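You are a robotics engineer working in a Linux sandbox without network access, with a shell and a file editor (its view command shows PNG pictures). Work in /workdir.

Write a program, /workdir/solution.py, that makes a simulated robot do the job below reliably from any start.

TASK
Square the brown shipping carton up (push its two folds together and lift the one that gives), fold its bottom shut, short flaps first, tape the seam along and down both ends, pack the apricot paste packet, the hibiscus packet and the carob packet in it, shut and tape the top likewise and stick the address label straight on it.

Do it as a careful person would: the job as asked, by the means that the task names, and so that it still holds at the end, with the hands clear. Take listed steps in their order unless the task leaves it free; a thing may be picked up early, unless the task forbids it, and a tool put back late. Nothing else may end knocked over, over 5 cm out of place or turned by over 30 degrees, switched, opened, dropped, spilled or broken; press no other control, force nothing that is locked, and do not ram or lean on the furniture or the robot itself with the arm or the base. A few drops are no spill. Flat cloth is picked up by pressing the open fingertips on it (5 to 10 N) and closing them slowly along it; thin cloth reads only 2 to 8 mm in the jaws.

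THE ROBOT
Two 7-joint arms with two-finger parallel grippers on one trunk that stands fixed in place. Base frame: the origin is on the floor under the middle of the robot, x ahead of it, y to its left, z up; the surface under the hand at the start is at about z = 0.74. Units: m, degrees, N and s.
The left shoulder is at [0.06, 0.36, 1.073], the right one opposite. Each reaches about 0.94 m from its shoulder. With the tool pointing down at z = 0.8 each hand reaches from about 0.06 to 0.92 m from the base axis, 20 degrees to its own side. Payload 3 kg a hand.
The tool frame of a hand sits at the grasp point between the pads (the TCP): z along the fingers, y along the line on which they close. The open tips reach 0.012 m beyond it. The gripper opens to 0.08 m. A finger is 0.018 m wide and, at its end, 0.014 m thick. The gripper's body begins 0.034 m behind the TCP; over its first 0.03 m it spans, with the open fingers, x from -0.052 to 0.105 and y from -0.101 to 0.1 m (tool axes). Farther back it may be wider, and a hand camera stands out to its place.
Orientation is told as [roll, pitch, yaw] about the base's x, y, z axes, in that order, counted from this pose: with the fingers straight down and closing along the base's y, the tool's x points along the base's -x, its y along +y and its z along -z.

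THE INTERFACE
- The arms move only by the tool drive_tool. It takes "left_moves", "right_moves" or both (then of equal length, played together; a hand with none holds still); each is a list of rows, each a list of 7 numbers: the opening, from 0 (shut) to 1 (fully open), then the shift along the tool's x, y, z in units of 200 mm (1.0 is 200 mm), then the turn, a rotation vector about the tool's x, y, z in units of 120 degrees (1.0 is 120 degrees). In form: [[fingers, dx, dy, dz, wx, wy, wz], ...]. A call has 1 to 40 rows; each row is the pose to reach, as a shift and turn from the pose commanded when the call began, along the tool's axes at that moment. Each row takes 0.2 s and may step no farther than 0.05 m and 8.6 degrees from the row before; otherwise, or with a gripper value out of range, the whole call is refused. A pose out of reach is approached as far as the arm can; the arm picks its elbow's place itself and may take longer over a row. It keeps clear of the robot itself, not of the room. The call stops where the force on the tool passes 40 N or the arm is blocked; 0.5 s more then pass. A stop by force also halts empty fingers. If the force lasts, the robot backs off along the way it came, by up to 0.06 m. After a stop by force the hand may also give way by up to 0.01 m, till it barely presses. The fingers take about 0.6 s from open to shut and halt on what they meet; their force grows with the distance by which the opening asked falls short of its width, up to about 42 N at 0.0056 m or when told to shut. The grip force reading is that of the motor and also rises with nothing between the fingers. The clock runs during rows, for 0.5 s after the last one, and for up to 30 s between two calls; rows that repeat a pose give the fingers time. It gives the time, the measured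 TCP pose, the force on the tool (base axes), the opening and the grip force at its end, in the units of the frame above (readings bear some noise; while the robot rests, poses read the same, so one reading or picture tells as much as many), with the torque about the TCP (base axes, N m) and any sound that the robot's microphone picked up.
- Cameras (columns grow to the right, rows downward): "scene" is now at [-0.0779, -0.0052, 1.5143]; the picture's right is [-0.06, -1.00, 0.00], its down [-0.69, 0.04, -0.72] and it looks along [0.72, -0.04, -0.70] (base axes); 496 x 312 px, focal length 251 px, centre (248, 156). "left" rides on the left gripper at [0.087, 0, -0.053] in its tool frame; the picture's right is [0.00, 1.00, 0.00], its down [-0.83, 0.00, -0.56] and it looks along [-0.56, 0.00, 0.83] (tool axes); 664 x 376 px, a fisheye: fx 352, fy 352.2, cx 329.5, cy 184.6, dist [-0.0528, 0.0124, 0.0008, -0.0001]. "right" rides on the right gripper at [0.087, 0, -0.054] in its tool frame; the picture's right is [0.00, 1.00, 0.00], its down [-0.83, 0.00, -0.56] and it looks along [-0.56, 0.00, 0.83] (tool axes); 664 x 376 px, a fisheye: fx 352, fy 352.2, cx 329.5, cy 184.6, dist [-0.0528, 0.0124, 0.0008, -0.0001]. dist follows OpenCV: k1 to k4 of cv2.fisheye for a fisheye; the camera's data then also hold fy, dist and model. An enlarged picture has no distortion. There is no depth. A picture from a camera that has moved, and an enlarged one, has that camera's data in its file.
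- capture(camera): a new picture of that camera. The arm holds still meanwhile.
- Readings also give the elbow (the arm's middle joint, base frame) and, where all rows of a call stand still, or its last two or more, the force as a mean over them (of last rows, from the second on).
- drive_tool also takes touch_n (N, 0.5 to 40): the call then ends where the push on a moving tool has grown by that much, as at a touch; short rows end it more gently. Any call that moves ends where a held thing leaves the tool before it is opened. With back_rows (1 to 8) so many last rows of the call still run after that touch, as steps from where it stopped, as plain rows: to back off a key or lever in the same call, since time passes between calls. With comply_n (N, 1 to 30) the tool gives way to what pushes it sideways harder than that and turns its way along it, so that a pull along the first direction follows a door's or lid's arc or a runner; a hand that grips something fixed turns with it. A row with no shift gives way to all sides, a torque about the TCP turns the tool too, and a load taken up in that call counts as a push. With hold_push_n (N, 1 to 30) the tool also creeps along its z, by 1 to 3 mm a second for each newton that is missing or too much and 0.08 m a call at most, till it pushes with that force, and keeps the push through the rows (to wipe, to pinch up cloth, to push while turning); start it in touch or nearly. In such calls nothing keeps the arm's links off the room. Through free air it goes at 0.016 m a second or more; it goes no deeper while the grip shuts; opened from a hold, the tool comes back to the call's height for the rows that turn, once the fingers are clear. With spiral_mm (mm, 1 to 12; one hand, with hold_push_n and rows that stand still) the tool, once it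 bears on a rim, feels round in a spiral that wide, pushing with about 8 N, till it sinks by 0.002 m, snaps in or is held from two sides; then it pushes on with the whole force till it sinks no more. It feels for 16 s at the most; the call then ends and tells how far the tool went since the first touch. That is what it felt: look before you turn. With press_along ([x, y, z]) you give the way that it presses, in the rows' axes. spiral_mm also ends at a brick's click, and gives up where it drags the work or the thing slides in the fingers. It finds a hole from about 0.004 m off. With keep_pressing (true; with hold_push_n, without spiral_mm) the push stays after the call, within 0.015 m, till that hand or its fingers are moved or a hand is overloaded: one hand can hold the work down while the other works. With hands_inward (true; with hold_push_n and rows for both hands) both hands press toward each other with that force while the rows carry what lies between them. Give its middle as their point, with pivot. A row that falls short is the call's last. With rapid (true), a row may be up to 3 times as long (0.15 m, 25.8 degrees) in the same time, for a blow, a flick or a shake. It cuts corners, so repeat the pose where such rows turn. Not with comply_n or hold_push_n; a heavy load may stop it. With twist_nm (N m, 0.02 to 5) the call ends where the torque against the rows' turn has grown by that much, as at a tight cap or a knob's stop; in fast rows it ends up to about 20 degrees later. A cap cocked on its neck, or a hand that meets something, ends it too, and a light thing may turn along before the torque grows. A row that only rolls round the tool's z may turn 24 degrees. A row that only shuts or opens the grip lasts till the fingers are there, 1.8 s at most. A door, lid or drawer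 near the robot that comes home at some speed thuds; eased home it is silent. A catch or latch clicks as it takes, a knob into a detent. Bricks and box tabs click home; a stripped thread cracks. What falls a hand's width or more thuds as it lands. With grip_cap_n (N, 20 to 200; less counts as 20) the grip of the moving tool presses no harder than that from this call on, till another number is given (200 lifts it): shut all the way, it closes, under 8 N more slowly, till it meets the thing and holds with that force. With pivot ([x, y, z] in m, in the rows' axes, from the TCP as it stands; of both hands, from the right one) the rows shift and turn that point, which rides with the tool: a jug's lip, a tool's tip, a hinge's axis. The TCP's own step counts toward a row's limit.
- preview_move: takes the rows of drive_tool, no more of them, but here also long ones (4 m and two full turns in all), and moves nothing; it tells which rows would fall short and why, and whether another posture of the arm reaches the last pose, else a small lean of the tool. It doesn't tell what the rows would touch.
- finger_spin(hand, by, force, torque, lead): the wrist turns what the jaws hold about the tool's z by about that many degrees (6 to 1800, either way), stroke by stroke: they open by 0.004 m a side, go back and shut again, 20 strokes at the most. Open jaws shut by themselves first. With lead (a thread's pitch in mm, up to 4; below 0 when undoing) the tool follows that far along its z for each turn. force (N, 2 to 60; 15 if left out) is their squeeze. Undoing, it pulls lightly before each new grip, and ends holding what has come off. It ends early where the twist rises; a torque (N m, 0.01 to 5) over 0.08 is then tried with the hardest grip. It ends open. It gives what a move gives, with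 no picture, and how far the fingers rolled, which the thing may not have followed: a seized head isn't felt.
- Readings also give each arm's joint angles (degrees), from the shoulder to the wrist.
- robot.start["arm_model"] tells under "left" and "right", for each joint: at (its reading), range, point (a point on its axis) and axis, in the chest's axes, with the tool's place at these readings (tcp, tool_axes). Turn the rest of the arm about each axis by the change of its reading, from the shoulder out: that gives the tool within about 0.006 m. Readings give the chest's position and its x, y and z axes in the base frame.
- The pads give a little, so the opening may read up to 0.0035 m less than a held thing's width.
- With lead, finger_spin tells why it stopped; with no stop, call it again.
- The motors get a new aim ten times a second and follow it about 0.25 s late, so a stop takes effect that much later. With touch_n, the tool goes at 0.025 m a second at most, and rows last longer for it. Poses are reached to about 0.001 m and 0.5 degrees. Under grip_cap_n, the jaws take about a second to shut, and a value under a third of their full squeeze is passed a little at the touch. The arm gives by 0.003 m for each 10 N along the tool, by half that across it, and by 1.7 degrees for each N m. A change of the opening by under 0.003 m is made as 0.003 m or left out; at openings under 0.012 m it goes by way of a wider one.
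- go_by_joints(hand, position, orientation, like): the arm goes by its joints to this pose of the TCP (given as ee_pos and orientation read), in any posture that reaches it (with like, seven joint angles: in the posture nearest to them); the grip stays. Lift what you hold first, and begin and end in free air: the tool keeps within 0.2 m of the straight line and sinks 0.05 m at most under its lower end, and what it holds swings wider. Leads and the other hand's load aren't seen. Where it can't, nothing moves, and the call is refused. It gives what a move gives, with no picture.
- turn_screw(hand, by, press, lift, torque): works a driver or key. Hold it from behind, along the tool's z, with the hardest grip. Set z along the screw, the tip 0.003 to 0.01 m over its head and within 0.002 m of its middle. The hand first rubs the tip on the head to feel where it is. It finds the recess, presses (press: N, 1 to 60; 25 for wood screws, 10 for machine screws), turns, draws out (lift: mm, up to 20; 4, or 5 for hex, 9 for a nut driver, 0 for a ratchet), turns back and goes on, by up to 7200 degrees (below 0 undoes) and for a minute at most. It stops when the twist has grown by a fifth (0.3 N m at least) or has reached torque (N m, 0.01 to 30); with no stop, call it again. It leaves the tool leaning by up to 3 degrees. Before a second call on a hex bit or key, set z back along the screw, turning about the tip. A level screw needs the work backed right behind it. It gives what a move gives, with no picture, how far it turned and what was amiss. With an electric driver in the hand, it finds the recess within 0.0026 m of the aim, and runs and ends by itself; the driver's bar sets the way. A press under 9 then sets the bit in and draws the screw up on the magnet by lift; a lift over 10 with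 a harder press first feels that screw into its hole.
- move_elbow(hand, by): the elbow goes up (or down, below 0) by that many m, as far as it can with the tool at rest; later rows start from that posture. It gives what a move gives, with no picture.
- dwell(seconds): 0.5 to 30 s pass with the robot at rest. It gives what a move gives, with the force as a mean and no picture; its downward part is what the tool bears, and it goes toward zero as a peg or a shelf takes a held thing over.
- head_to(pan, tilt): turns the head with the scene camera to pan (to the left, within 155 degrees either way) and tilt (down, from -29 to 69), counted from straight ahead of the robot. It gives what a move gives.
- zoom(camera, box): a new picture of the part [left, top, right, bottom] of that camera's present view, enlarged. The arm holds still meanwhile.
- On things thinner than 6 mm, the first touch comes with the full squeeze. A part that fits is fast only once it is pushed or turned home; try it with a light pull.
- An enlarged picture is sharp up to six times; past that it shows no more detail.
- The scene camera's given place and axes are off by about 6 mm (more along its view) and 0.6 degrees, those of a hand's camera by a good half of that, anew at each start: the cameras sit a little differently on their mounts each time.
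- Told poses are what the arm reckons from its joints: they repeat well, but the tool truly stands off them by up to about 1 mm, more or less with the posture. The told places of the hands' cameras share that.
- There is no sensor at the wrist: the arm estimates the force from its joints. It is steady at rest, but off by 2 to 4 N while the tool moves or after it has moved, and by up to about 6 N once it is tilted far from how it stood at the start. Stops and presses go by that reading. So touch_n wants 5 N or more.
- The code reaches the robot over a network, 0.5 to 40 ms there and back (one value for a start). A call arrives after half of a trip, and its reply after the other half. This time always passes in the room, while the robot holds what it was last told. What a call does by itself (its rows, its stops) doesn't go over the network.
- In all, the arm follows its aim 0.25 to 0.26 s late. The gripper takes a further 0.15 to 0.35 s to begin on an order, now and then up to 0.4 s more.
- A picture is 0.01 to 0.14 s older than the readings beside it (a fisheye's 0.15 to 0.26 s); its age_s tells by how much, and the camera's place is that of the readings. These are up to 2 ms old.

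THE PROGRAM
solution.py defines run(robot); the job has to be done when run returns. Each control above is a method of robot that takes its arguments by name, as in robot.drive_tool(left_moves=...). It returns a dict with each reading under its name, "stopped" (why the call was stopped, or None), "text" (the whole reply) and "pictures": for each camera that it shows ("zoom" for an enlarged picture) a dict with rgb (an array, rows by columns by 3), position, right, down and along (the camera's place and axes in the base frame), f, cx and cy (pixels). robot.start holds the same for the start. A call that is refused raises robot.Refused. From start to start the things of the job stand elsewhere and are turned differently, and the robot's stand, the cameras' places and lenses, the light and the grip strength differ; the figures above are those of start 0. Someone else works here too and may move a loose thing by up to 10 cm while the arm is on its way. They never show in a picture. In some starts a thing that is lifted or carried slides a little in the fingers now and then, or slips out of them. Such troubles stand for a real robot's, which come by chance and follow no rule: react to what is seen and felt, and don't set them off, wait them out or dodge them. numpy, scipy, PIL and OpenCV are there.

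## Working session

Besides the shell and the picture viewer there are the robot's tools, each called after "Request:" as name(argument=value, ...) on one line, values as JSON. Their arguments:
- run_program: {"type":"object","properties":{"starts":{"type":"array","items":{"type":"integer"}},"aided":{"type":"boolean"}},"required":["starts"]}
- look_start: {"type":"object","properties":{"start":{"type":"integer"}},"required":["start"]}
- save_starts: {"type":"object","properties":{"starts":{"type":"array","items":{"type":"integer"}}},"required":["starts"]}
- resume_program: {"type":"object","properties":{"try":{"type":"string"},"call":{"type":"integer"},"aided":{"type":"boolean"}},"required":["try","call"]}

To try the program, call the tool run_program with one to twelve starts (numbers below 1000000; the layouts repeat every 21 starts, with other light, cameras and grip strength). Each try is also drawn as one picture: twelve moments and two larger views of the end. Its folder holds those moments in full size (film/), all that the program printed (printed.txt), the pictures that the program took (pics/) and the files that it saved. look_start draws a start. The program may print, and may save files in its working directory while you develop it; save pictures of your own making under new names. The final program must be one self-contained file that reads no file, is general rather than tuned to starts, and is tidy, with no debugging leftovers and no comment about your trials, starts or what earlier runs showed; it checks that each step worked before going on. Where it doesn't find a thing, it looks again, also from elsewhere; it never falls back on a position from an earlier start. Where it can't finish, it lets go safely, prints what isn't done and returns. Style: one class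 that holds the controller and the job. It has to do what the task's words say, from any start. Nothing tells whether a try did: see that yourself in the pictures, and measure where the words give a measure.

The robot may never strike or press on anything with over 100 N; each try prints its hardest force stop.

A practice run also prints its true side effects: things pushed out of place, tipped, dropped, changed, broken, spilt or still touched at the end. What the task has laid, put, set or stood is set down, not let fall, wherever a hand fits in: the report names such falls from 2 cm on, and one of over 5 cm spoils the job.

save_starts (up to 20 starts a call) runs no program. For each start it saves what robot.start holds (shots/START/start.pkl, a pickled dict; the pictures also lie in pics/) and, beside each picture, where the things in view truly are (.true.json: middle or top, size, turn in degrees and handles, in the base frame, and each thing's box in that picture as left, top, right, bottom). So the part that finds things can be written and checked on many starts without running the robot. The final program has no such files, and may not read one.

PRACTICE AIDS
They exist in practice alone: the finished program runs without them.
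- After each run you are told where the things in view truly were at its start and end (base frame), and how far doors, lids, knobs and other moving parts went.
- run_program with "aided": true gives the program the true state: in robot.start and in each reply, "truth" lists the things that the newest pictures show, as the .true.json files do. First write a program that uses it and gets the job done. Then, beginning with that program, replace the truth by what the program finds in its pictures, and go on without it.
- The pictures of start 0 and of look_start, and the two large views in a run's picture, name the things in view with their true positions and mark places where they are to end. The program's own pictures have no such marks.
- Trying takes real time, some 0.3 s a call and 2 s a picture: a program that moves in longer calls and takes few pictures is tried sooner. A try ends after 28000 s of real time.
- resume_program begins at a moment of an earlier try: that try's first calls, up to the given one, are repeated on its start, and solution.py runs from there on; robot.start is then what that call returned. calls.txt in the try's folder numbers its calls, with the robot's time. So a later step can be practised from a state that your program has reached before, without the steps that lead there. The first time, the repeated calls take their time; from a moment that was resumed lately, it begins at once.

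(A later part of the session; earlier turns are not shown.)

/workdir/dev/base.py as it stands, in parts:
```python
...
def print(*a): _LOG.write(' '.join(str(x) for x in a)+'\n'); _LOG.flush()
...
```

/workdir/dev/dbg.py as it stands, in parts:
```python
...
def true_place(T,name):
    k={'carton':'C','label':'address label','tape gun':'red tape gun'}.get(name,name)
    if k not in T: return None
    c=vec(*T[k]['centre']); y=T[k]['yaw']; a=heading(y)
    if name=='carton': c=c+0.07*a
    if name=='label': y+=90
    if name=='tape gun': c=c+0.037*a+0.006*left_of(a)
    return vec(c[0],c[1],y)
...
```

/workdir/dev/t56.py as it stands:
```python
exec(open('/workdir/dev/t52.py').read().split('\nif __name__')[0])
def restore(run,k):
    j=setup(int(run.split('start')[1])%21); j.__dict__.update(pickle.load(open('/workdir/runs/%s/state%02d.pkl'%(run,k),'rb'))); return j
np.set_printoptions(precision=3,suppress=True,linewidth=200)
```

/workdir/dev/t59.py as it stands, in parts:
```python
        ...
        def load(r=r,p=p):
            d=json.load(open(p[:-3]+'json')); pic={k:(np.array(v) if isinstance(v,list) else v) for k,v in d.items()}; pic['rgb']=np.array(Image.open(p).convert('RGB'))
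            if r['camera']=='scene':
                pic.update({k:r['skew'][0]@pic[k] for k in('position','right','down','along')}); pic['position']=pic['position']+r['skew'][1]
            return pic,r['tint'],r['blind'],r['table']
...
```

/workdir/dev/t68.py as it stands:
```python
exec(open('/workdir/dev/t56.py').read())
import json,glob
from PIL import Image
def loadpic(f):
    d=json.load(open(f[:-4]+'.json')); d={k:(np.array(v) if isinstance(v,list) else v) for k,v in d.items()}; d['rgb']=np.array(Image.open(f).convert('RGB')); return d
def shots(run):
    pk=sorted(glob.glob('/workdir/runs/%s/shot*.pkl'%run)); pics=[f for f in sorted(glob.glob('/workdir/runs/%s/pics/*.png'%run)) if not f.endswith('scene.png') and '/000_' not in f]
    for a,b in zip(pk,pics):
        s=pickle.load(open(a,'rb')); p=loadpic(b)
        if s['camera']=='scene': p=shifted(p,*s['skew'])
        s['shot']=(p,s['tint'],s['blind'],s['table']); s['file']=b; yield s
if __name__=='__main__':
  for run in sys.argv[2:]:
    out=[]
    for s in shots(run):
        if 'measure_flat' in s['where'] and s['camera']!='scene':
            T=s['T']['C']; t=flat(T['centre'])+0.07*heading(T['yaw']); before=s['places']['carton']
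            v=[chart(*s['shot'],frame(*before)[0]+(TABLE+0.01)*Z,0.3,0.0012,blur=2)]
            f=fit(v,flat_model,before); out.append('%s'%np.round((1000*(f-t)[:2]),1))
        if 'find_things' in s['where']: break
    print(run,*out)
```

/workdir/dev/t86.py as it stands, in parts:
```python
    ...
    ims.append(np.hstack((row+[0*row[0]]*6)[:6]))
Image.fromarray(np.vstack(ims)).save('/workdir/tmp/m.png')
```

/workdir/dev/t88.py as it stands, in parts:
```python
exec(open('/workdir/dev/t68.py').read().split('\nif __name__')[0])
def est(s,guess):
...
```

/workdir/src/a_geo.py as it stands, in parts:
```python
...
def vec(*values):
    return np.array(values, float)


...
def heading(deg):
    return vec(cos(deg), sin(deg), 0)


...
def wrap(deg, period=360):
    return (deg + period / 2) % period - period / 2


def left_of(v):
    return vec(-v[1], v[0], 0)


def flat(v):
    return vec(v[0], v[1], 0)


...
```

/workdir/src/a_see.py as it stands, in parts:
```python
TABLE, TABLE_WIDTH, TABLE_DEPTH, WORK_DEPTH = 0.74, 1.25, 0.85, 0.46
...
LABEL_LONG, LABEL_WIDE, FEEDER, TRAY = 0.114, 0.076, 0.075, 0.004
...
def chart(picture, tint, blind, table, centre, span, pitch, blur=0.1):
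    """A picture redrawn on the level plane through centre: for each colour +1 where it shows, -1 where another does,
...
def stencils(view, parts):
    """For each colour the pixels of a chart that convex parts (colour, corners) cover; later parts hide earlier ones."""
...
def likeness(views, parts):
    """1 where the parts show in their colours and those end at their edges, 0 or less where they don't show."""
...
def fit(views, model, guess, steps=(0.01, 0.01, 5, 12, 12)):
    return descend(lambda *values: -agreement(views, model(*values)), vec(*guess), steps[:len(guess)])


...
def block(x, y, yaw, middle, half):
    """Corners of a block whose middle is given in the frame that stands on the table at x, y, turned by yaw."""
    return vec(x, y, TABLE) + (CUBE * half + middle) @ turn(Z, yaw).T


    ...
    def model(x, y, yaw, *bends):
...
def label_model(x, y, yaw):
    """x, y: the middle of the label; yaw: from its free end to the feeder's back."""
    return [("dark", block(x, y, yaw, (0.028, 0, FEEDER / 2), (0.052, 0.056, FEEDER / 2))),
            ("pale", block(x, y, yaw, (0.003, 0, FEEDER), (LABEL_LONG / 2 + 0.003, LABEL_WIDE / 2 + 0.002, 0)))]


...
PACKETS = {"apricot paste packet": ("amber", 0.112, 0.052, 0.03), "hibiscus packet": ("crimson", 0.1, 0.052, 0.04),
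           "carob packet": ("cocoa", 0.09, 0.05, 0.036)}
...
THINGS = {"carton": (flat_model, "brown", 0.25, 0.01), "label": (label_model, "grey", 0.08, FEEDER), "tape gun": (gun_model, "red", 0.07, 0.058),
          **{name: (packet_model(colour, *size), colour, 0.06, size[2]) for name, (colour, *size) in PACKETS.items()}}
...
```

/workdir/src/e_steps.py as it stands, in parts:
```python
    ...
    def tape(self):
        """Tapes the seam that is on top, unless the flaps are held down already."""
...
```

```bash
cd /workdir && cat > dev/t97.py <<'E'
exec(open('/workdir/dev/t68.py').read().split('\nif __name__')[0])
def tp(T):
    t=T['address label']; return vec(*t['centre'][:2],t['yaw']+90)
def labelshots(runs):
    for run in runs:
        for s in shots(run):
            if 'peel_label.reach_for' in s['where'] and 'survey' not in s['where'] and 'address label' in s['T']: yield run,s
if __name__=='__main__':
    import os
    runs=[r for r in sorted(os.listdir('/workdir/runs')) if r[:3] in sys.argv[2:]]
    tiles=[]; L=[]
    for run,s in labelshots(runs):
        t=tp(s['T']); place=s['places']['label']
        v=[chart(*s['shot'],flat(place)+(TABLE+FEEDER)*Z,0.22,0.0012)]
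        f=fit(v,label_model,place); d=heading(t[2]); e=flat(f)-flat(t)
        print(run,s['n'],'along %.1f across %.1f yaw %.1f'%(1000*e@d,1000*e@left_of(d),wrap(f[2]-t[2])),'%.2f'%likeness(v,label_model(*f)), s['T']['address label']['centre'][2])
        L.append((run,s['n'],s['shot'],place,t))
        im=np.dstack([v[0]['pale'],v[0]['table'],v[0]['dark']]); im=((im+1)*127).clip(0,255).astype(np.uint8).copy()
        for p,col in ((t,(0,0,0)),(f,(255,255,255))):
            for c,m in stencils(v[0],label_model(*p)).items():
                cs,_=cv2.findContours(m.copy(),cv2.RETR_LIST,cv2.CHAIN_APPROX_NONE); cv2.drawContours(im,cs,-1,col,1)
        cv2.putText(im,run[4:],(80,100),0,0.5,(255,255,0)); tiles.append(im[80:-60,80:-60])
    pickle.dump(L,open('/workdir/tmp/labels.pkl','wb'))
    tiles=tiles[-16:]
    while len(tiles)%4: tiles.append(tiles[0]*0)
    Image.fromarray(np.vstack([np.hstack(tiles[i:i+4]) for i in range(0,len(tiles),4)])).resize((1360,340*len(tiles)//4)).save('/workdir/tmp/m.png')
E
time python3 dev/t97.py x 084 087 090 091 092 096
```

```text
090_start13 500 along -1.4 across -2.8 yaw 0.1 0.69 0.815
090_start20 494 along -5.9 across 2.6 yaw 0.1 0.62 0.815
090_start3 513 along -5.5 across 5.9 yaw -0.2 0.69 0.815
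090_start6 496 along -5.9 across 1.2 yaw -0.4 0.51 0.815
090_start7 504 along -2.2 across 6.8 yaw 1.2 0.71 0.815
092_start0 474 along 1.3 across -0.3 yaw 1.4 0.64 0.815
092_start1 597 along -0.8 across 0.8 yaw 1.2 0.67 0.815
092_start10 492 along 3.5 across -1.9 yaw 1.1 0.76 0.815
092_start14 480 along -0.0 across 0.9 yaw 1.0 0.77 0.815
092_start16 518 along 1.3 across -0.1 yaw -0.2 0.74 0.815
092_start18 497 along -5.7 across 11.6 yaw 1.3 0.61 0.815
092_start2 506 along -4.5 across 6.8 yaw 0.9 0.74 0.815
092_start4 512 along -0.3 across 0.1 yaw 0.7 0.64 0.815
092_start5 490 along -1.6 across 0.6 yaw -0.1 0.62 0.815
092_start9 501 along -3.1 across -0.6 yaw 0.1 0.50 0.815
096_start1 565 along -0.9 across 1.9 yaw 0.6 0.70 0.815
096_start12 501 along 1.4 across -4.1 yaw 0.8 0.69 0.815
096_start15 594 along 2.3 across -1.8 yaw 0.5 0.66 0.815
096_start16 529 along 1.3 across -0.4 yaw -0.2 0.76 0.815
096_start24 497 along 1.0 across 4.3 yaw -0.3 0.74 0.815
096_start27 506 along -2.9 across -0.5 yaw 0.7 0.61 0.815
096_start32 523 along -7.3 across 1.1 yaw -0.3 0.55 0.815
096_start34 496 along -10.1 across 2.7 yaw -0.9 0.40 0.815
096_start38 495 along -14.0 across 2.4 yaw -0.0 0.50 0.815
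096_start38 512 along -15.2 across 4.6 yaw -0.5 0.49 0.815
096_start38 529 along -14.6 across 4.1 yaw -0.1 0.53 0.815
096_start40 498 along -10.8 across 4.6 yaw -0.8 0.40 0.815
096_start46 518 along -0.9 across 0.4 yaw 0.3 0.38 0.815
096_start8 495 along -8.4 across 3.7 yaw -0.2 0.60 0.815
real	0m21.694s
user	0m19.935s
sys	0m0.582s
```

View /workdir/tmp/m.png

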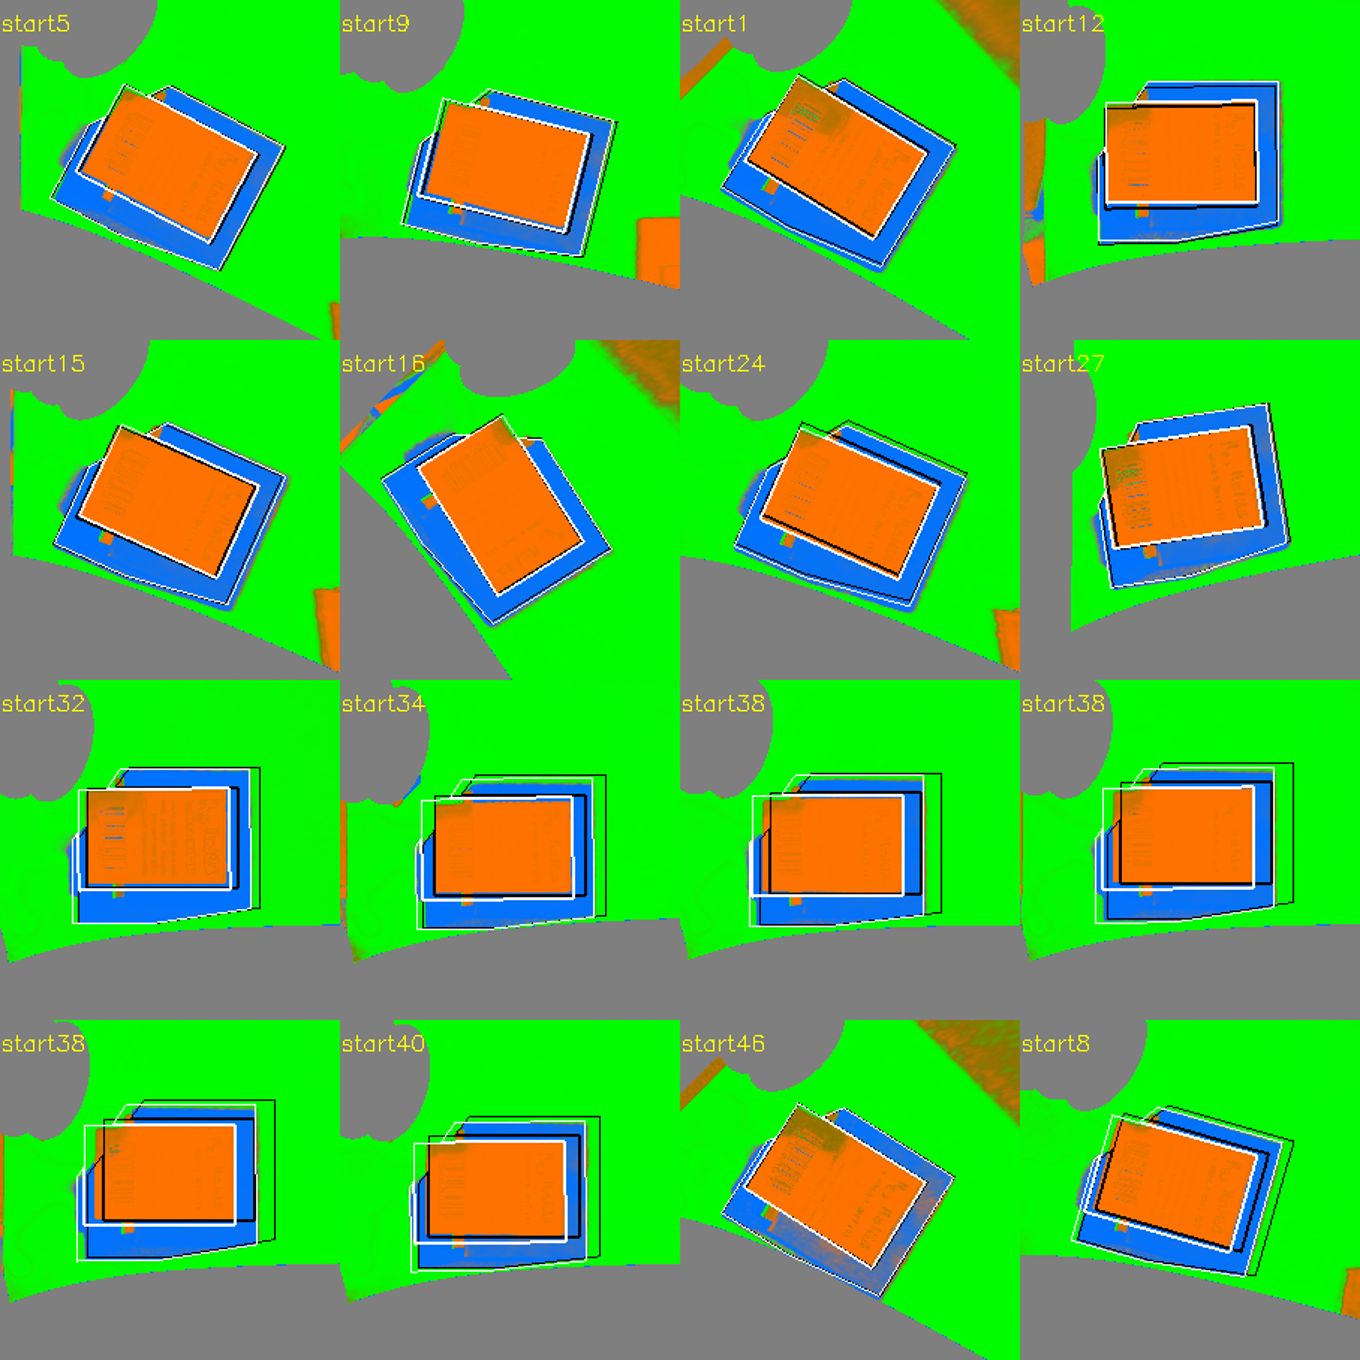

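```bash
cd /workdir && cat > dev/t98.py <<'E'
exec(open('/workdir/dev/t68.py').read().split('\nif __name__')[0])
L=pickle.load(open('/workdir/tmp/labels.pkl','rb'))
res=[]
def m2(x,y,yaw): return [("dark", block(x, y, yaw, (0.028, 0, FEEDER / 2), (0.052, 0.056, FEEDER / 2))),
            ("pale", block(x, y, yaw, (0.003, 0, FEEDER), (LABEL_LONG / 2 + 0.003, LABEL_WIDE / 2 + 0.002, 0)))]
for run,n,shot,place,t in L:
    v=[chart(*shot,flat(place)+(TABLE+FEEDER)*Z,0.22,0.0012)]
    f0=fit(v,label_model,place); d=heading(t[2]); row=[]
    for k,u in enumerate((None,Z,-shot[0]['along'],-(shot[0]['along']+0)*0.5+Z*0.5)):
        if u is None: f=vec(*f0,0)
        else:
            mod=lambda x,y,yaw,r:[(c,p+r/1000*u) for c,p in m2(x,y,yaw)]
            f=fit(v,mod,(*f0,0),(0.004,0.004,2,4))
        e=flat(f[:3])-flat(t); row+=[1000*e@d,1000*e@left_of(d),wrap(f[2]-t[2]),f[3]]
    print('%-12s'%run,' | '.join(' '.join('%5.1f'%x for x in row[i:i+4]) for i in range(0,16,4))); res.append(row)
res=np.array(res); print(res.mean(0).round(1)); print(res.std(0).round(1)); print(L[0][2][0]['along'])
E
time python3 dev/t98.py x
```

```text
090_start13   -1.4  -2.8   0.1   0.0 |  -0.3  -5.0   0.2  -2.1 |  -3.3  -2.8   0.2  -3.9 |  -1.1  -4.3   0.2  -2.5
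090_start20   -5.9   2.6   0.1   0.0 |   1.7  -1.7   0.2  -5.2 |  -6.6   5.1   0.4 -13.4 |  -0.6   0.3   0.1  -8.6
090_start3    -5.5   5.9  -0.2   0.0 |  -0.2   1.6   0.2  -3.7 |  -5.4   6.2   0.1  -8.0 |  -1.6   3.1   0.3  -5.1
090_start6    -5.9   1.2  -0.4   0.0 |   8.1  -6.3   0.7  -8.7 |  -4.1   4.5   0.6 -18.9 |   4.1  -2.8   0.6 -11.7
090_start7    -2.2   6.8   1.2   0.0 |  -1.1   6.3   0.9  -0.8 |  -2.2   7.4   0.6  -1.3 |  -1.8   7.1   0.6  -0.5
092_start0     1.3  -0.3   1.4   0.0 |   6.8  -3.1   0.6  -3.9 |   1.1   1.2   0.7  -8.1 |   5.0  -1.7   0.6  -5.3
092_start1    -0.8   0.8   1.2   0.0 |  -0.9   1.4   1.0   0.6 |   0.1   0.6   0.7   1.8 |  -0.8   1.2   0.8   1.4
092_start10    3.5  -1.9   1.1   0.0 |   3.6  -1.9   1.1   0.1 |   3.6  -1.9   1.1  -0.2 |   3.5  -1.9   1.1   0.1
092_start14   -0.0   0.9   1.0   0.0 |   1.2   0.1   1.0  -0.9 |  -0.2   0.9   1.2   0.3 |   0.7   0.5   1.1  -1.1
092_start16    1.3  -0.1  -0.2   0.0 |   1.1   0.0  -0.1   0.1 |   1.5  -0.2  -0.1   1.6 |   1.1   0.1   0.1   0.7
092_start18   -5.7  11.6   1.3   0.0 |   2.2   6.8   1.0  -5.5 |  -5.5  13.2   1.4 -11.9 |  -0.4   8.9   1.0  -7.4
092_start2    -4.5   6.8   0.9   0.0 |  -3.1   5.5   1.3  -1.2 |  -5.1   7.2   1.1  -3.5 |  -3.5   5.9   1.1  -2.4
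092_start4    -0.3   0.1   0.7   0.0 |  -4.1   2.2   0.1   3.0 |  -0.2  -1.0   0.0   5.4 |  -2.8   1.0   0.1   4.0
092_start5    -1.6   0.6  -0.1   0.0 |   5.5  -4.3   0.0  -4.6 |  -0.9   1.3   0.7  -9.4 |   3.5  -2.5   0.0  -6.4
092_start9    -3.1  -0.6   0.1   0.0 |   6.8  -6.1   0.7  -6.2 |  -2.1   1.2   0.5 -13.2 |   4.0  -3.9   0.5  -8.6
096_start1    -0.9   1.9   0.6   0.0 |  -1.3   2.2   0.7   0.6 |  -0.3   1.5   0.4   1.8 |  -1.1   2.5   0.6   1.5
096_start12    1.4  -4.1   0.8   0.0 |   1.8  -4.2   1.0  -0.3 |   1.4  -3.9   0.8  -1.0 |   1.6  -3.9   1.0  -0.3
096_start15    2.3  -1.8   0.5   0.0 |  -0.9   0.2   0.7   2.4 |   2.4  -2.7   0.7   5.1 |   0.2  -0.7   0.7   3.2
096_start16    1.3  -0.4  -0.2   0.0 |   1.2  -0.3  -0.3   0.2 |   1.3  -0.5  -0.4   1.2 |   1.1  -0.1  -0.2   0.6
096_start24    1.0   4.3  -0.3   0.0 |   1.0   4.3  -0.3   0.0 |   0.8   4.3  -0.4   2.0 |  -0.1   5.0  -0.4   1.3
096_start27   -2.9  -0.5   0.7   0.0 |  -2.7  -0.6   0.8  -0.2 |  -3.0  -0.3   0.7  -0.8 |  -2.7  -0.6   0.7  -0.5
096_start32   -7.3   1.1  -0.3   0.0 |   2.5  -6.6   0.0  -6.9 |  -7.3   2.0   0.2 -13.1 |  -1.3  -3.1   0.3  -8.5
096_start34  -10.1   2.7  -0.9   0.0 |   7.9  -6.9   0.3 -11.3 |  -7.8   6.9   0.7 -23.0 |   2.7  -2.3  -0.0 -14.7
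096_start38  -14.0   2.4  -0.0   0.0 |  -1.1  -3.8   0.7  -8.1 | -12.4   6.3   0.1 -16.5 |  -5.0   0.1   0.0 -10.4
096_start38  -15.2   4.6  -0.5   0.0 |  -1.6  -2.9   0.2  -8.2 | -13.1   6.7   0.2 -16.7 |  -4.5  -0.8   0.8 -12.1
096_start38  -14.6   4.1  -0.1   0.0 |  -1.6  -3.0   0.2  -7.9 | -12.5   6.3   0.1 -16.5 |  -4.7  -0.6   0.9 -11.0
096_start40  -10.8   4.6  -0.8   0.0 |   3.3  -4.9   0.5  -9.2 |  -9.5   5.9   0.5 -19.0 |  -1.2  -0.8   0.1 -11.7
096_start46   -0.9   0.4   0.3   0.0 |  -0.6   0.3   0.3  -0.3 |  -0.9   0.4   0.3   0.0 |  -0.8   0.4   0.3  -0.2
096_start8    -8.4   3.7  -0.2   0.0 |   0.4  -2.1   0.2  -6.0 |  -8.3   5.1   0.2 -13.6 |  -2.2  -0.1   0.1  -8.7
[-3.8  1.9  0.3  0.   1.2 -1.1  0.5 -3.2 -3.4  2.8  0.5 -6.7 -0.3  0.2  0.5 -4.3]
[5.2 3.3 0.6 0.  3.2 3.8 0.4 3.8 4.6 3.9 0.4 8.2 2.7 3.2 0.4 5.3]
[ 0.67  -0.571 -0.474]
real	0m7.890s
user	0m7.989s
sys	0m0.140s
```

```bash
cd /workdir && cat > dev/t99.py <<'E'
exec(open('/workdir/dev/t68.py').read().split('\nif __name__')[0])
import os
def true_place(T,name):
    k={'carton':'C','label':'address label','tape gun':'red tape gun'}.get(name,name)
    if k not in T: return None
    c=vec(*T[k]['centre']); y=T[k]['yaw']; a=heading(y)
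    if name=='label': y+=90
    if name=='tape gun': c=c+0.037*a+0.006*left_of(a)
    return vec(c[0],c[1],y)
res={}
for run in [r for r in sorted(os.listdir('/workdir/runs')) if r[:3] in ('092','096')]:
    for s in shots(run):
        w=s['where']
        if 'take.reach_for' not in w or 'survey' in w: continue
        name='tape gun' if '.tape.' in w else next(n for n in PACKETS if n in s['places'])
        t=true_place(s['T'],name); place=s['places'][name]; model,_,_,h=THINGS[name]; shot=s['shot']
        if t is None or math.dist(t[:2],place[:2])>0.03: continue
        v=[chart(*shot,flat(place)+(TABLE+h)*Z,0.22,0.0012)]
        f0=fit(v,model,place); d=heading(t[2]); row=[]
        for u in (None,Z,(Z-shot[0]['along'])/2):
            f=vec(*f0,0) if u is None else fit(v,lambda x,y,yaw,r:[(c,p+r/1000*u) for c,p in model(x,y,yaw)],(*f0,0),(0.004,0.004,2,4))
            e=flat(f[:3])-flat(t); row+=[1000*e@d,1000*e@left_of(d),wrap(f[2]-t[2],180),f[3]]
        res.setdefault(name,[]).append(row)
for n,r in res.items():
    r=np.array(r); print(n,len(r)); print(r.mean(0).round(1)); print(r.std(0).round(1)); print(abs(r).max(0).round(1))
E
time python3 dev/t99.py x
```

```text
tape gun 55
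[-3.2  2.7  2.2  0.  -0.6  3.1  2.3 -2.4 -0.8  3.   2.3 -3.3]
[3.9 2.  0.6 0.  3.6 2.1 0.5 3.6 3.  2.  0.5 3.7]
[11.1  7.4  3.2  0.   7.7  8.6  3.2 12.   6.5  8.3  3.3 14.2]
apricot paste packet 24
[-0.8 -0.1  0.1  0.  -0.6  0.  -0.1 -4.2 -0.7  0.1 -0.2 -4.1]
[2.5 2.1 1.2 0.  2.5 2.  0.6 4.1 2.3 2.  0.8 4.3]
[ 5.9  4.8  4.   0.   6.3  4.8  1.3 13.1  5.9  4.9  1.4 13.4]
hibiscus packet 26
[-0.3 -0.3  0.5  0.   1.5 -0.3  0.5 -5.7  1.1 -0.2  0.3 -6.7]
[2.3 1.8 1.5 0.  3.6 1.8 1.3 6.1 3.4 1.8 0.9 7.5]
[ 4.8  4.9  4.7  0.  12.5  4.5  3.8 19.8 12.4  4.9  2.7 20.3]
carob packet 25
[-0.3  0.3  0.1  0.  -0.4  0.3  0.1 -3.2 -0.4  0.3  0.  -3.3]
[2.3 2.2 0.9 0.  2.5 2.1 0.6 5.3 2.3 2.1 0.6 5.1]
[ 4.5  4.6  2.   0.   7.   4.6  1.3 14.1  6.3  4.8  1.3 12.7]
real	0m39.809s
user	0m39.442s
sys	0m0.449s
```

```bash
cd /workdir && cat src/head.py src/a_geo.py src/c_arms.py
```

```text
"""Makes up a flat shipping carton, packs three packets in it, tapes it shut and labels it, with two arms.

Things are found by fitting coloured models to the cameras' pictures. A place is (x, y, yaw) on the table;
lengths are in m, angles in degrees and forces in N.
"""
import contextlib
import functools
import itertools
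import math

import cv2
import numpy as np
from scipy.optimize import minimize
from scipy.spatial.transform import Rotation

X, Y, Z = np.eye(3)
TOOL_DOWN = np.diag([-1.0, 1.0, -1.0])
HANDS = ("left", "right")
SHOULDER = {"left": np.array([0.06, 0.36, 1.073]), "right": np.array([0.06, -0.36, 1.073])}
MIRROR = {"left": np.array([1.0, 1, 1]), "right": np.array([1.0, -1, 1])}
JOINT_LOW = np.array([-164.0, -99, -164, 30, -164, -33, -209])
JOINT_HIGH = np.array([164.0, 99, 164, 174, 164, 179, 119])


def vec(*values):
    return np.array(values, float)


def sin(deg):
    return math.sin(math.radians(deg))


def cos(deg):
    return math.cos(math.radians(deg))


def unit(v):
    return v / math.hypot(*v)


def heading(deg):
    return vec(cos(deg), sin(deg), 0)


def yaw_of(v):
    return math.degrees(math.atan2(v[1], v[0]))


def wrap(deg, period=360):
    return (deg + period / 2) % period - period / 2


def left_of(v):
    return vec(-v[1], v[0], 0)


def flat(v):
    return vec(v[0], v[1], 0)


def turn(axis, deg):
    return cv2.Rodrigues(axis * (math.radians(deg) / math.hypot(*axis)))[0]


def axes(z, x):
    """Tool axes with the fingers along z and the camera towards x."""
    z = unit(z)
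    x = unit(x - z * (x @ z))
    return np.column_stack([x, np.cross(z, x), z])


def leaning(d, deg, camera=1):
    """Fingers down and leaning towards d, side by side across d; camera on the side of d or opposite."""
    return axes(d * sin(deg) - Z * cos(deg), camera * (d * cos(deg) + Z * sin(deg)))


def placing(point, R, tool_point):
    """The pose with axes R that brings a point of the tool to a point of the room."""
    return np.asarray(point, float) - R @ np.asarray(tool_point, float), R


def beads(a, b, count, radius):
    """Spheres on a line, as rows of x, y, z, radius."""
    return vec(*a, radius) + np.arange(count)[:, None] / (count - 1) * vec(*np.subtract(b, a), 0)


PALM = np.vstack([beads((0, -0.077, -0.06), (0, 0.077, -0.06), 5, 0.03), beads((0, 0, -0.11), (0, 0, -0.25), 4, 0.05),
                  beads((0.04, 0, -0.07), (0.087, 0, -0.055), 2, 0.022), (-0.04, 0, -0.057, 0.02)])


def fingers(jaws):
    return np.array([(0, side * (0.04 * jaws + y), z, radius) for side in (-1, 1)
                     for y, z, radius in ((0.007, 0.002, 0.011), (0.013, -0.014, 0.013), (0.019, -0.03, 0.016))])


def links(q):
    """Axes of the left arm's upper arm, forearm and its bowed end, and the places of its elbow and wrist."""
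    upper = turn(Z, -q[0]) @ turn(Y, q[1]) @ turn(Z, -q[2])
    lower = upper @ turn(Y, q[3])
    elbow = SHOULDER["left"] + upper @ vec(0.0825, 0, 0.316)
    return upper, lower, lower @ turn(Z, -q[4]), elbow, elbow + lower @ vec(-0.0825, 0, 0.384)


def forward(hand, q):
    """The tool pose at the given joint angles."""
    bow, wrist = links(q)[2::2]
    flange, mirror = bow @ turn(Y, q[5]), MIRROR[hand]
    return (wrist + flange @ vec(-0.088, 0, 0.207)) * mirror, mirror[:, None] * (flange @ turn(Z, -q[6])) * mirror


def postures(hand, p, R):
    """All joint solutions of a tool pose, sampled along the last joint: angles, elbow tilts, elbows, wrists, forearm ends."""
    mirror = MIRROR[hand]
    p, R, shoulder = p * mirror, mirror[:, None] * R * mirror, SHOULDER["left"]
    q7 = np.radians(np.tile(np.arange(JOINT_LOW[6] + 2, JOINT_HIGH[6], 3.0), 2))
    branch = np.repeat([1.0, -1.0], len(q7) // 2)
    x6, z6 = np.outer(np.cos(q7), R[:, 0]) + np.outer(np.sin(q7), R[:, 1]), R[:, 2]
    d = p - 0.207 * z6 + 0.088 * x6 - shoulder
    upper, lower = math.hypot(0.316, 0.0825), math.hypot(0.384, 0.0825)
    crank = math.atan2(0.0825, 0.316)
    with np.errstate(invalid="ignore", divide="ignore"):
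        q4 = np.arccos(((d * d).sum(1) - upper ** 2 - lower ** 2) / (2 * upper * lower))
        q4 += crank + math.atan2(0.0825, 0.384)
        dx, dz = upper * np.sin(crank - q4) - 0.0825, upper * np.cos(crank - q4) + 0.384
        along, side = d @ z6, (d * x6).sum(1)
        q6 = branch * np.arccos(dz / np.hypot(along, side)) - np.arctan2(side, along)
        c6, s6, c4, s4 = (f(a)[:, None] for a in (q6, q4) for f in (np.cos, np.sin))
        z4, x5 = c6 * z6 - s6 * x6, c6 * x6 + s6 * z6
        x4 = (d - dz[:, None] * z4) / dx[:, None]
        y4 = np.cross(z4, x4)
        q5 = np.arctan2(-(x5 * y4).sum(1), (x5 * x4).sum(1))
        z3, x3 = c4 * z4 - s4 * x4, c4 * x4 + s4 * z4
        sign = np.where(y4[:, 1] * z3[:, 0] - y4[:, 0] * z3[:, 1] < 0, -1.0, 1.0)
        q2, q1 = sign * np.arccos(z3[:, 2]), np.arctan2(-sign * z3[:, 1], sign * z3[:, 0])
        y2 = np.column_stack([np.sin(q1), np.cos(q1), 0 * q1])
        q3 = np.arctan2(-(x3 * y2).sum(1), (x3 * np.cross(y2, z3)).sum(1))
        q = np.degrees(np.column_stack([q1, q2, q3, q4, q5, q6, q7]))
        q[:, 5] = wrap(q[:, 5] - 73) + 73
        ok = ((q > JOINT_LOW) & (q < JOINT_HIGH)).all(1)
        elbow = shoulder + 0.316 * z3 + 0.0825 * x3
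        level = np.cross(Z, d)
        tilt = np.degrees(np.arccos(np.clip((y4 * level).sum(1) / np.linalg.norm(level, axis=1), -1, 1)))
    wrist = (d + shoulder)[ok]
    return q[ok], tilt[ok], elbow[ok] * mirror, wrist * mirror, (wrist - 0.08 * np.cross(z6, x6[ok])) * mirror


def strains(q, tilt):
    """How awkward postures are: elbow swung out, joints near their ends, arm stretched, wrist straight or folded right back."""
    room = np.minimum(q - JOINT_LOW, JOINT_HIGH - q)
    return ((tilt / 45) ** 2 + np.clip(1 - room / vec(20, 20, 20, 25, 20, 20, 25), 0, 1) ** 2 @ vec(2, 2, 2, 7, 2, 2, 2)
            + np.clip(1 - q[:, 5] / 25, 0, 2) ** 2 + (np.maximum(q[:, 5] - 135, 0) / 8) ** 2 + (q[:, 0] / 150) ** 2 + (q[:, 2] / 90) ** 2)


def easing(hand, p):
    """The level direction from a point towards the middle of an arm's reach."""
    inward = flat(SHOULDER[hand] - p)
    return unit(inward) * (1 if np.linalg.norm(inward) > 0.33 else -1)


def spheres(hand, q, jaws):
    """The arm and its hand at the given joint angles, as rows of x, y, z, radius."""
    upper, lower, bow, elbow, wrist = links(q)
    inner, axle = -bow[:, 1], 0.08 * heading(90 - q[0])
    arm = np.vstack([beads(SHOULDER["left"] - axle, SHOULDER["left"] + axle, 2, 0.06), beads(SHOULDER["left"], elbow, 4, 0.07),
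                     beads(elbow - 0.06 * upper[:, 1], elbow + 0.06 * upper[:, 1], 2, 0.057),
                     beads(elbow, wrist - 0.24 * lower[:, 2], 3, 0.06), beads(wrist, wrist + 0.08 * inner, 2, 0.052),
                     beads(wrist - 0.18 * lower[:, 2] + 0.05 * inner, wrist - 0.05 * lower[:, 2] + 0.09 * inner, 3, 0.037)])
    return np.vstack([arm * (*MIRROR[hand], 1), carried(np.vstack([PALM, fingers(jaws)]), *forward(hand, q))])


def carried(balls, p, R):
    return np.column_stack([p + balls[:, :3] @ R.T, balls[:, 3]])


def gap(a, b):
    return (np.linalg.norm(a[:, None, :3] - b[:, :3], axis=2) - a[:, 3:] - b[:, 3]).min()


def clash(a, b):
    """How far the spheres of two arms come inside the room that the robot keeps free round their links."""
    a, b = (np.column_stack([balls[:, :3], balls[:, 3] + 0.018 * (balls[:, 3] > 0.035)]) for balls in (a, b))
    return (min(0, gap(a, b)) / 0.01) ** 2


def clearances(balls, blocks):
    """The least distance of spheres from each block: rows of x, y, yaw, middle and half sizes, as for block()."""
    dx, dy, up = balls[:, :1] - blocks[:, 0], balls[:, 1:2] - blocks[:, 1], balls[:, 2:3] - TABLE + 0 * blocks[:, 0]
    c, s = np.cos(np.radians(blocks[:, 2])), np.sin(np.radians(blocks[:, 2]))
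    outside = abs(np.dstack([c * dx + s * dy, c * dy - s * dx, up]) - blocks[:, 3:6]) - blocks[:, 6:]
    return (np.linalg.norm(np.maximum(outside, 0), axis=2) + np.minimum(outside.max(2), 0) - balls[:, 3:]).min(0)


class Job:
    """Makes up, packs, tapes and labels the carton. A step that did not work raises RuntimeError."""

    def __init__(self, robot):
        self.robot = robot
        self.state = robot.start
        self.aim = {hand: (*self.pose(hand), min(1.0, self.state[hand + "_opening"] / 0.08)) for hand in HANDS}
        self.tint = {camera: table_tint(picture) for camera, picture in robot.start.get("pictures", {}).items()}
        self.sounds, self.places, self.parks, self.homes = "", {}, {}, {}
        self.table = self.head = self.bench = self.berth = self.dock = self.gun_way = self.box = self.bends = self.load = None
        self.skew, self.rim, self.creased, self.taped = (np.eye(3), np.zeros(3)), HIGH_RIM, False, False

    # ---------------------------------------------------------------- moving the arms

    def pose(self, hand):
        R = Rotation.from_euler("xyz", self.state[hand + "_orientation"], degrees=True).as_matrix()
        return vec(*self.state[hand + "_ee_pos"]), R @ TOOL_DOWN

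    def reading(self, hand, name):
        return np.array(self.state[f"{hand}_{name}"])

    def has_gun(self, *hands):
        return self.load == "tape gun" and "left" in hands

    def wait(self, seconds):
        self.state = self.robot.dwell(seconds=seconds)

    def rows(self, hand, path):
        p0, R0, _ = self.aim[hand]
        return [[float(jaws), *(R0.T @ (p - p0) / 0.2).tolist(),
                 *(Rotation.from_matrix(R0.T @ R).as_rotvec() / math.radians(120)).tolist()] for p, R, jaws in path]

    def move(self, *goals, step=0.04, swing=7.5, rest=0, exact=True, **options):
        """Drives the hands through the goals in straight lines, by so many m and degrees a row.

        Unless the move is exact, a goal out of reach is approached as far as the arm can.
        The gun is moved slowly, as a jolt makes it droop in a weak grip."""
        if self.has_gun(*goals[0]):
            step, swing = min(step, 0.018), min(swing, 5)
        path = legs([self.here(*goals[0]), *goals], step, swing)
        path += path[-1:] * rest
        for first in range(1, len(path), 40):
            part, failed = path[first:first + 40], None
            self.state = self.robot.drive_tool(
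                **{hand + "_moves": self.rows(hand, [row[hand] for row in part]) for hand in part[0]}, **options)
            self.sounds += " ".join(line for line in self.state["text"].splitlines() if "heard" in line)
            self.aim.update(part[-1])
            for hand, (p, _, jaws) in part[-1].items():
                short = math.dist(self.pose(hand)[0], p) > 0.012 + 0.0008 * math.hypot(*self.reading(hand, "wrist_force"))
                if short or self.state["stopped"] or f"{hand} hand out of reach" in self.state["text"]:
                    self.aim[hand] = (*self.pose(hand), jaws)
                failed = failed or self.state["stopped"] or (short and exact and f"the {hand} hand fell short of its goal")
            if failed:
                raise RuntimeError(failed)

    def lower(self, goal):
        """Goes the last bit to a goal slowly, and back if a hand comes down on something."""
        before, free = self.here(*goal), {hand: self.reading(hand, "wrist_force") for hand in goal}
        self.move(goal, step=0.008)
        if max((self.reading(hand, "wrist_force") - free[hand])[2] for hand in goal) > 10:
            self.move(before, step=0.01)
            raise RuntimeError("a hand came down on something")

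    def here(self, *hands, **change):
        return moved({hand: self.aim[hand] for hand in hands}, **change)

    def withdraw(self, hand, *shifts, step=0.04):
        self.move(*(self.here(hand, by=shift) for shift in shifts), step=step, exact=False)

    def course(self, hand, way, start=None):
        """How awkward a way is for an arm at best, and its postures at the goals, None at those out of reach.

        The arm has to keep off the walls, and the hand off the shoulder's axle. From its first posture on, which may be given,
        the arm moves its joints as little as it can; where one of them runs out, it swings round."""
        (middle, ahead), worst, total, tracks = frame(*self.table), np.zeros(1), 0, []
        last = None if start is None else (*forward(hand, start), start[None])
        for p, R, _ in (goal[hand] for goal in way):
            q, tilt, *joints = postures(hand, p, R)
            if not len(q):
                worst = np.maximum(worst, 30 + 100 * abs(np.linalg.norm(p - 0.207 * R[:, 2] - SHOULDER[hand]) - 0.5))
                tracks.append(None)
                continue
            strain = strains(q, tilt)
            for joint, room in zip(joints, (0.15, 0.09, 0.09)):
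                strain += (np.clip(abs((joint - middle) @ left_of(ahead)) + room - TABLE_WIDTH / 2, 0, None) / 0.015) ** 2
            reach = (p - SHOULDER[hand]) * MIRROR[hand]
            if reach @ reach < 0.1:
                along_axle = abs(np.sin(np.radians(q[:, 0])) * reach[0] + np.cos(np.radians(q[:, 0])) * reach[1])
                strain += (np.maximum(0, 0.225 - np.sqrt(reach @ reach + 0.08 ** 2 - 0.16 * along_axle)) / 0.015) ** 2
            if last:
                nearest = ((q * q).sum(1) - 2 * last[2] @ q.T).argmin(1)
                usual = 30 + 250 * math.dist(p, last[0]) + 75 * np.linalg.norm(cv2.Rodrigues(R.T @ last[1])[0])
                q, strain = q[nearest], strain[nearest] + (np.clip(abs(q[nearest] - last[2]).max(1) - usual, 0, None) / 8) ** 2
            strain = 30 * np.tanh(strain / 30)
            worst, total, last = np.maximum(worst, strain), total + strain, (p, R, q)
            tracks.append(q)
        cost = worst + 0.2 * total / len(way)
        return cost.min(), [None if q is None else q[cost.argmin()] for q in tracks]

    def hover(self, goals, height):
        """Goals at travelling height over the given ones, drawn towards the middle of the reach as far as that demands."""
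        above = {}
        for hand, (p, R, jaws) in goals.items():
            poses = [(flat(p) + Z * max(height, p[2]) + easing(hand, p) * back, R, jaws) for back in np.arange(0, 0.3, 0.02)]
            above[hand] = poses[np.argmin([self.course(hand, [{hand: pose}])[0] + 0.3 * k for k, pose in enumerate(poses)])]
        return above

    def entry(self, way, height=1.07):
        """A way in short legs, beginning at travelling height."""
        return legs([self.hover(way[0], height), *way], 0.08, 25)

    def rise(self, *hands, height=1.07):
        """Lifts the hands to travelling height; one that cannot go straight up is eased first and, if empty, set more upright."""
        if min(self.aim[hand][0][2] for hand in hands) < height - 0.01:
            self.move(self.hover(self.here(*hands), height), exact=False)
        for hand in hands:
            p, R, jaws = self.aim[hand]
            if p[2] < height - 0.04:
                righting = Rotation.from_rotvec(np.cross(R[:, 2], -Z) * (0 if self.load else 0.6)).as_matrix()
                self.move({hand: (p + 0.12 * easing(hand, p), righting @ R, jaws)}, exact=False)
                self.move(self.hover(self.here(hand), height))

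    def swing_to(self, hand, *way):
        """Takes a hand through free air to the first goal of a way, in the easiest posture for all of it."""
        def via(f):
            place, turned = forward(hand, start + (goal - start) * f) if f < 1 else (p, R)
            return vec(*place[:2], max(place[2], low)), turned, jaws

        (p, R, _), start, goal = way[0][hand], self.reading(hand, "joint angles"), self.course(hand, way)[1][0]
        if goal is None:
            raise RuntimeError(f"the {hand} hand cannot reach {np.round(p, 2)}")
        low, jaws = min(p[2], self.aim[hand][0][2]), self.aim[hand][2]
        if self.has_gun(hand):
            self.move(*({hand: via(k / 6)} for k in range(1, 7)), exact=False)
            start = self.reading(hand, "joint angles")
        parts = 1 + int(abs(goal - start)[:6].max() / 50)
        for k in range(1, parts + 1):
            place, turned, _ = via(k / parts)
            angles = Rotation.from_matrix(turned @ TOOL_DOWN).as_euler("xyz", degrees=True)
            try:
                self.state = self.robot.go_by_joints(hand=hand, position=place.tolist(), orientation=angles.tolist(),
                                                     like=(start + (goal - start) * k / parts).tolist())
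                self.aim[hand] = (*self.pose(hand), jaws)
            except self.robot.Refused:
                self.move(*({hand: via((k - rest) / parts)} for rest in (0.8, 0.6, 0.4, 0.2, 0)), exact=False)
            if self.state["stopped"]:
                raise RuntimeError(self.state["stopped"])

    def approach(self, *way, height=1.07):
        """Brings the hands over the first goal of a way, in postures that suit all of it, and down to that goal."""
        self.rise(*way[0], height=height)
        self.move({hand: (*self.aim[hand][:2], jaws) for hand, (_, _, jaws) in way[0].items()})
        for hand in way[0]:
            self.swing_to(hand, *self.entry(way, height))
        self.move(way[0])

    def park(self, *hands):
        """Lifts the hands and takes them out of the head camera's view of the carton."""
        hands = [hand for hand in hands or HANDS if np.linalg.norm(self.aim[hand][0] - self.parks[hand][0]) > 0.01]
        if hands:
            self.rise(*hands)
        for hand in hands:
            self.swing_to(hand, self.parks)

    # ---------------------------------------------------------------- planning

    def crowding(self, balls, margin, without=""):
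        """How far spheres come inside a margin round the walls, the table, its back part and the things on it."""
        blocks = [(*self.table, 0, side * (TABLE_WIDTH / 2 + 0.5), 0, 2, 0.5, 2) for side in (-1, 1)]
        blocks += [(*self.table, WORK_DEPTH + 0.3 + back, 0, 0, 0.3, 1, height) for back, height in ((0, 0.1), (0.04, 0.3))]
        blocks += [(*self.table, 0.5, 0, -0.1 - margin, 0.5, 1, 0.1)]
        blocks += [(*place, *part) for name, place in self.places.items() if name != without for part in BULK.get(name, ())]
        blocks = np.array(blocks)
        room = clearances(balls, blocks)
        return ((np.maximum(0, margin - room) / 0.01) ** 2 + np.maximum(0, 0.005 - room) / 0.001 * (blocks[:, 5] == 0)).sum()

    def sweep(self, hand, way, without="", gun=False, start=None):
        """How awkward and how tight a way is for an arm, and the spheres that the arm takes up at each goal."""
        strain, track = self.course(hand, way, start)
        balls = [carried(PALM, *goal[hand][:2]) if q is None else spheres(hand, q, goal[hand][2]) for goal, q in zip(way, track)]
        if gun:
            guns = [carried(GUN_IN_HAND, *goal[hand][:2]) for goal in way]
            strain += max(clash(held, arm[:8]) if q is not None else 0 for held, arm, q in zip(guns, balls, track))
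            balls = [np.vstack(parts) for parts in zip(balls, guns)]
        return strain + self.crowding(np.vstack(balls), 0.015, without), balls

    def trouble(self, *way, without=""):
        return sum(self.sweep(hand, [goal for goal in way if hand in goal], without)[0] for hand in way[0])

    def easiest(self, ways, without="", dislikes=0):
        """The index of the way for one hand that gives the least trouble, the other arm staying where it is."""
        def cost(way):
            (hand,), (other,) = way[0], set(HANDS) - set(way[0])
            strain, balls = self.sweep(hand, self.entry(way), without)
            return strain + clash(np.vstack(balls), spheres(other, self.reading(other, "joint angles"), 1.0))

        return np.argmin(np.add([cost(way) for way in ways], dislikes))

    def folder(self, place):
        """The better side for the right hand's camera in squaring: the cost and the side."""
        return min((self.trouble(folding(place, camera, 0, -0.01), folding(place, camera, 60, 0),
                                 only("right", folding(place, camera, 135, 0))), camera) for camera in (1, -1))

    def tumbler(self, start, end, shape, tilts=(35, 50)):
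        """The best tilt of the hands for a quarter turn: the cost and the tilt."""
        return min((self.trouble(*(tumbling(start, end, shape, tilt, *point) for point in TUMBLE_WAY)), tilt) for tilt in tilts)

    def steadier(self, place, top, options, left):
        """The first easy way of holding the carton down that keeps off the left arm's spheres: the cost and the way."""
        goals = [steadying(place, top, *option) for option in options]
        arms = [self.sweep("right", [moved(goal, 0.12 * Z - 0.1 * heading(place[2] + 90)), moved(goal, 0.06 * Z), goal]) for goal in goals]
        costs = [strain + clash(np.vstack(left), np.vstack(right)) + 0.1 * k for k, (strain, right) in enumerate(arms)]
        return min(costs), options[np.argmin(costs)]

    def footing(self, place, half, margin=0.02, resting=None):
        """How badly a carton of these half sizes fits on the table at a place; all but its resting part may stand out."""
        front, ahead = frame(*self.table)
        depth = ((outline(place, resting or half)[:, :3] - front) @ ahead).min()
        return self.crowding(outline(place, half), margin) + (max(0, 0.02 - depth) / 0.035) ** 4

    def route(self, start, end):
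        """The places through which the flat carton best passes from start to end, turning where there is room for that."""
        count = 2 + int(abs(wrap(end[2] - start[2])) / 8)
        yaws = start[2] + wrap(end[2] - start[2]) * np.clip(np.arange(-2, count + 3) / count, 0, 1)
        grid = np.vstack([start[:2], end[:2], (start + end)[:2] / 2 + 0.014 * np.array(list(itertools.product(range(-9, 10), repeat=2)))])
        hops = ((grid[:, None] - grid) ** 2).sum(2) / 0.03 ** 2
        costs, trails = hops[0], []
        for yaw in yaws:
            through = (costs + [self.footing((*point, yaw), (HALF_FLAT, HALF_TUBE), 0.02, (0.06, 0.05)) for point in grid])[:, None] + hops
            costs, trails = through.min(0), [through.argmin(0), *trails]
        k, places = 1, [end]
        for yaw, trail in zip(yaws[::-1], trails):
            k = trail[k]
            places.insert(0, vec(*grid[k], yaw))
        return [start, *places]

    def squaring_cost(self, place):
        middle, u = frame(*place)
        way = place - self.places["carton"]
        yield math.hypot(*way[:2]) / 0.1 + abs(wrap(way[2])) / 90 + (max(0, wrap(place[2] + 78)) / 8) ** 2
        yield self.footing(place, (HALF_FLAT, HALF_TUBE), 0.012, (HALF_LONG + 0.02, WALL / 2 + 0.01))
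        yield self.folder(place)[0]
        yield self.tumbler(vec(*(middle + 0.01 * u)[:2], place[2] + 180), self.bench, TUBE_UP)[0] / 2

    def bench_cost(self, place):
        """The carton's place for the work in which the hands face each other; its yaw points to the left hand."""
        yield max(self.footing(place + side * Z, (HALF_LONG + BOARD, HALF_WIDE + BOARD)) for side in (0, 90))
        yield self.trouble(tucking(place, HIGH_RIM, -0.075, 0.022, 0.2), tucking(place, HIGH_RIM, 0.038, 0.02)) / 2
        yield self.trouble(spreading(place, HALF_WIDE, -16), spreading(place, HALF_WIDE, 90)) / 2
        yield self.tumbler(place, place, BOX_UP)[0] / 2
        yield self.tumbler(place, place, TUBE_UP)[0] / 2

    def berth_cost(self, place):
        """The carton's place for packing, where its open flaps leave room for the hand at the packets."""
        yield math.dist(place[:2], self.bench[:2]) / 0.1 + abs(place[2] - self.bench[2]) / 40
        yield self.footing(place, (HALF_LONG + BOARD, HALF_WIDE + BOARD))
        palms = [carried(PALM, *way[-3]["left"][:2]) for name, (*_, height) in PACKETS.items() if name in self.places
                 for way in packet_grasps(self.places[name], height)[:2]]
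        yield sum(max(0, 0.03 - clearances(palm, vec(*place, *OPEN_FLAPS)[None])[0]) ** 2 for palm in palms) / 0.01 ** 2
        yield self.trouble(spreading(place, HALF_LONG, -16), spreading(place, HALF_LONG, 90)) / 2
        yield self.trouble(tucking(place, LOW_RIM, -0.075, 0.022, 0.2), tucking(place, LOW_RIM, 0.038, -0.02)) / 2
        yield self.trouble(*(packing(place, *slot) for slot in SLOTS.values())) / 2

    def dock_cost(self, place):
        """The carton's place for taping and labelling; its yaw is the way of the gun."""
        yield self.footing(place, (HALF_LONG + BOARD, HALF_WIDE + BOARD))
        for top in (LOW_RIM, HIGH_RIM):
            cost, left = self.sweep("left", [taping(place, top, *point) for point in self.gun_way], gun=True)
            yield cost
            yield (self.steadier(place, top, AHEAD_OF_GUN[:4], left[:5])[0] + self.steadier(place, top, BEHIND_GUN[1::2], left[6:])[0]) / 2
        yield self.trouble(closing(place, LOW_RIM, -70, 0.08), closing(place, HIGH_RIM, 90)) / 2 + self.trouble(labelling(place, 0)) / 2
        yield self.tumbler(place + 90 * Z, self.bench, BOX_OVER)[0] / 2

    def best_place(self, costs, yaws):
        """The place round the carton with the least sum of costs; hopeless ones are dropped early."""
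        def total(*place):
            for cost in itertools.accumulate(costs(vec(*place))):
                if cost > 2 * min(tried.values(), default=math.inf) + 5:
                    return cost + 10
            tried[place] = cost
            return cost

        front, ahead = frame(*self.table)
        middle = front + left_of(ahead) * ((frame(*self.places["carton"])[0] - front) @ left_of(ahead))
        tried = {}
        for depth, side, yaw in itertools.product((0.15, 0.12, 0.1, 0.19, 0.22, 0.25), (0, 0.03, -0.03, 0.06, -0.07, 0.09, 0.12), yaws):
            total(*(middle + depth * ahead + side * left_of(ahead))[:2], yaw)
        for seed in sorted(tried, key=tried.get)[:1 if min(tried.values()) < 4 else 4]:
            descend(total, vec(*seed), (0.02, 0.02, 7), 40)
        return vec(*min(tried, key=tried.get))
```

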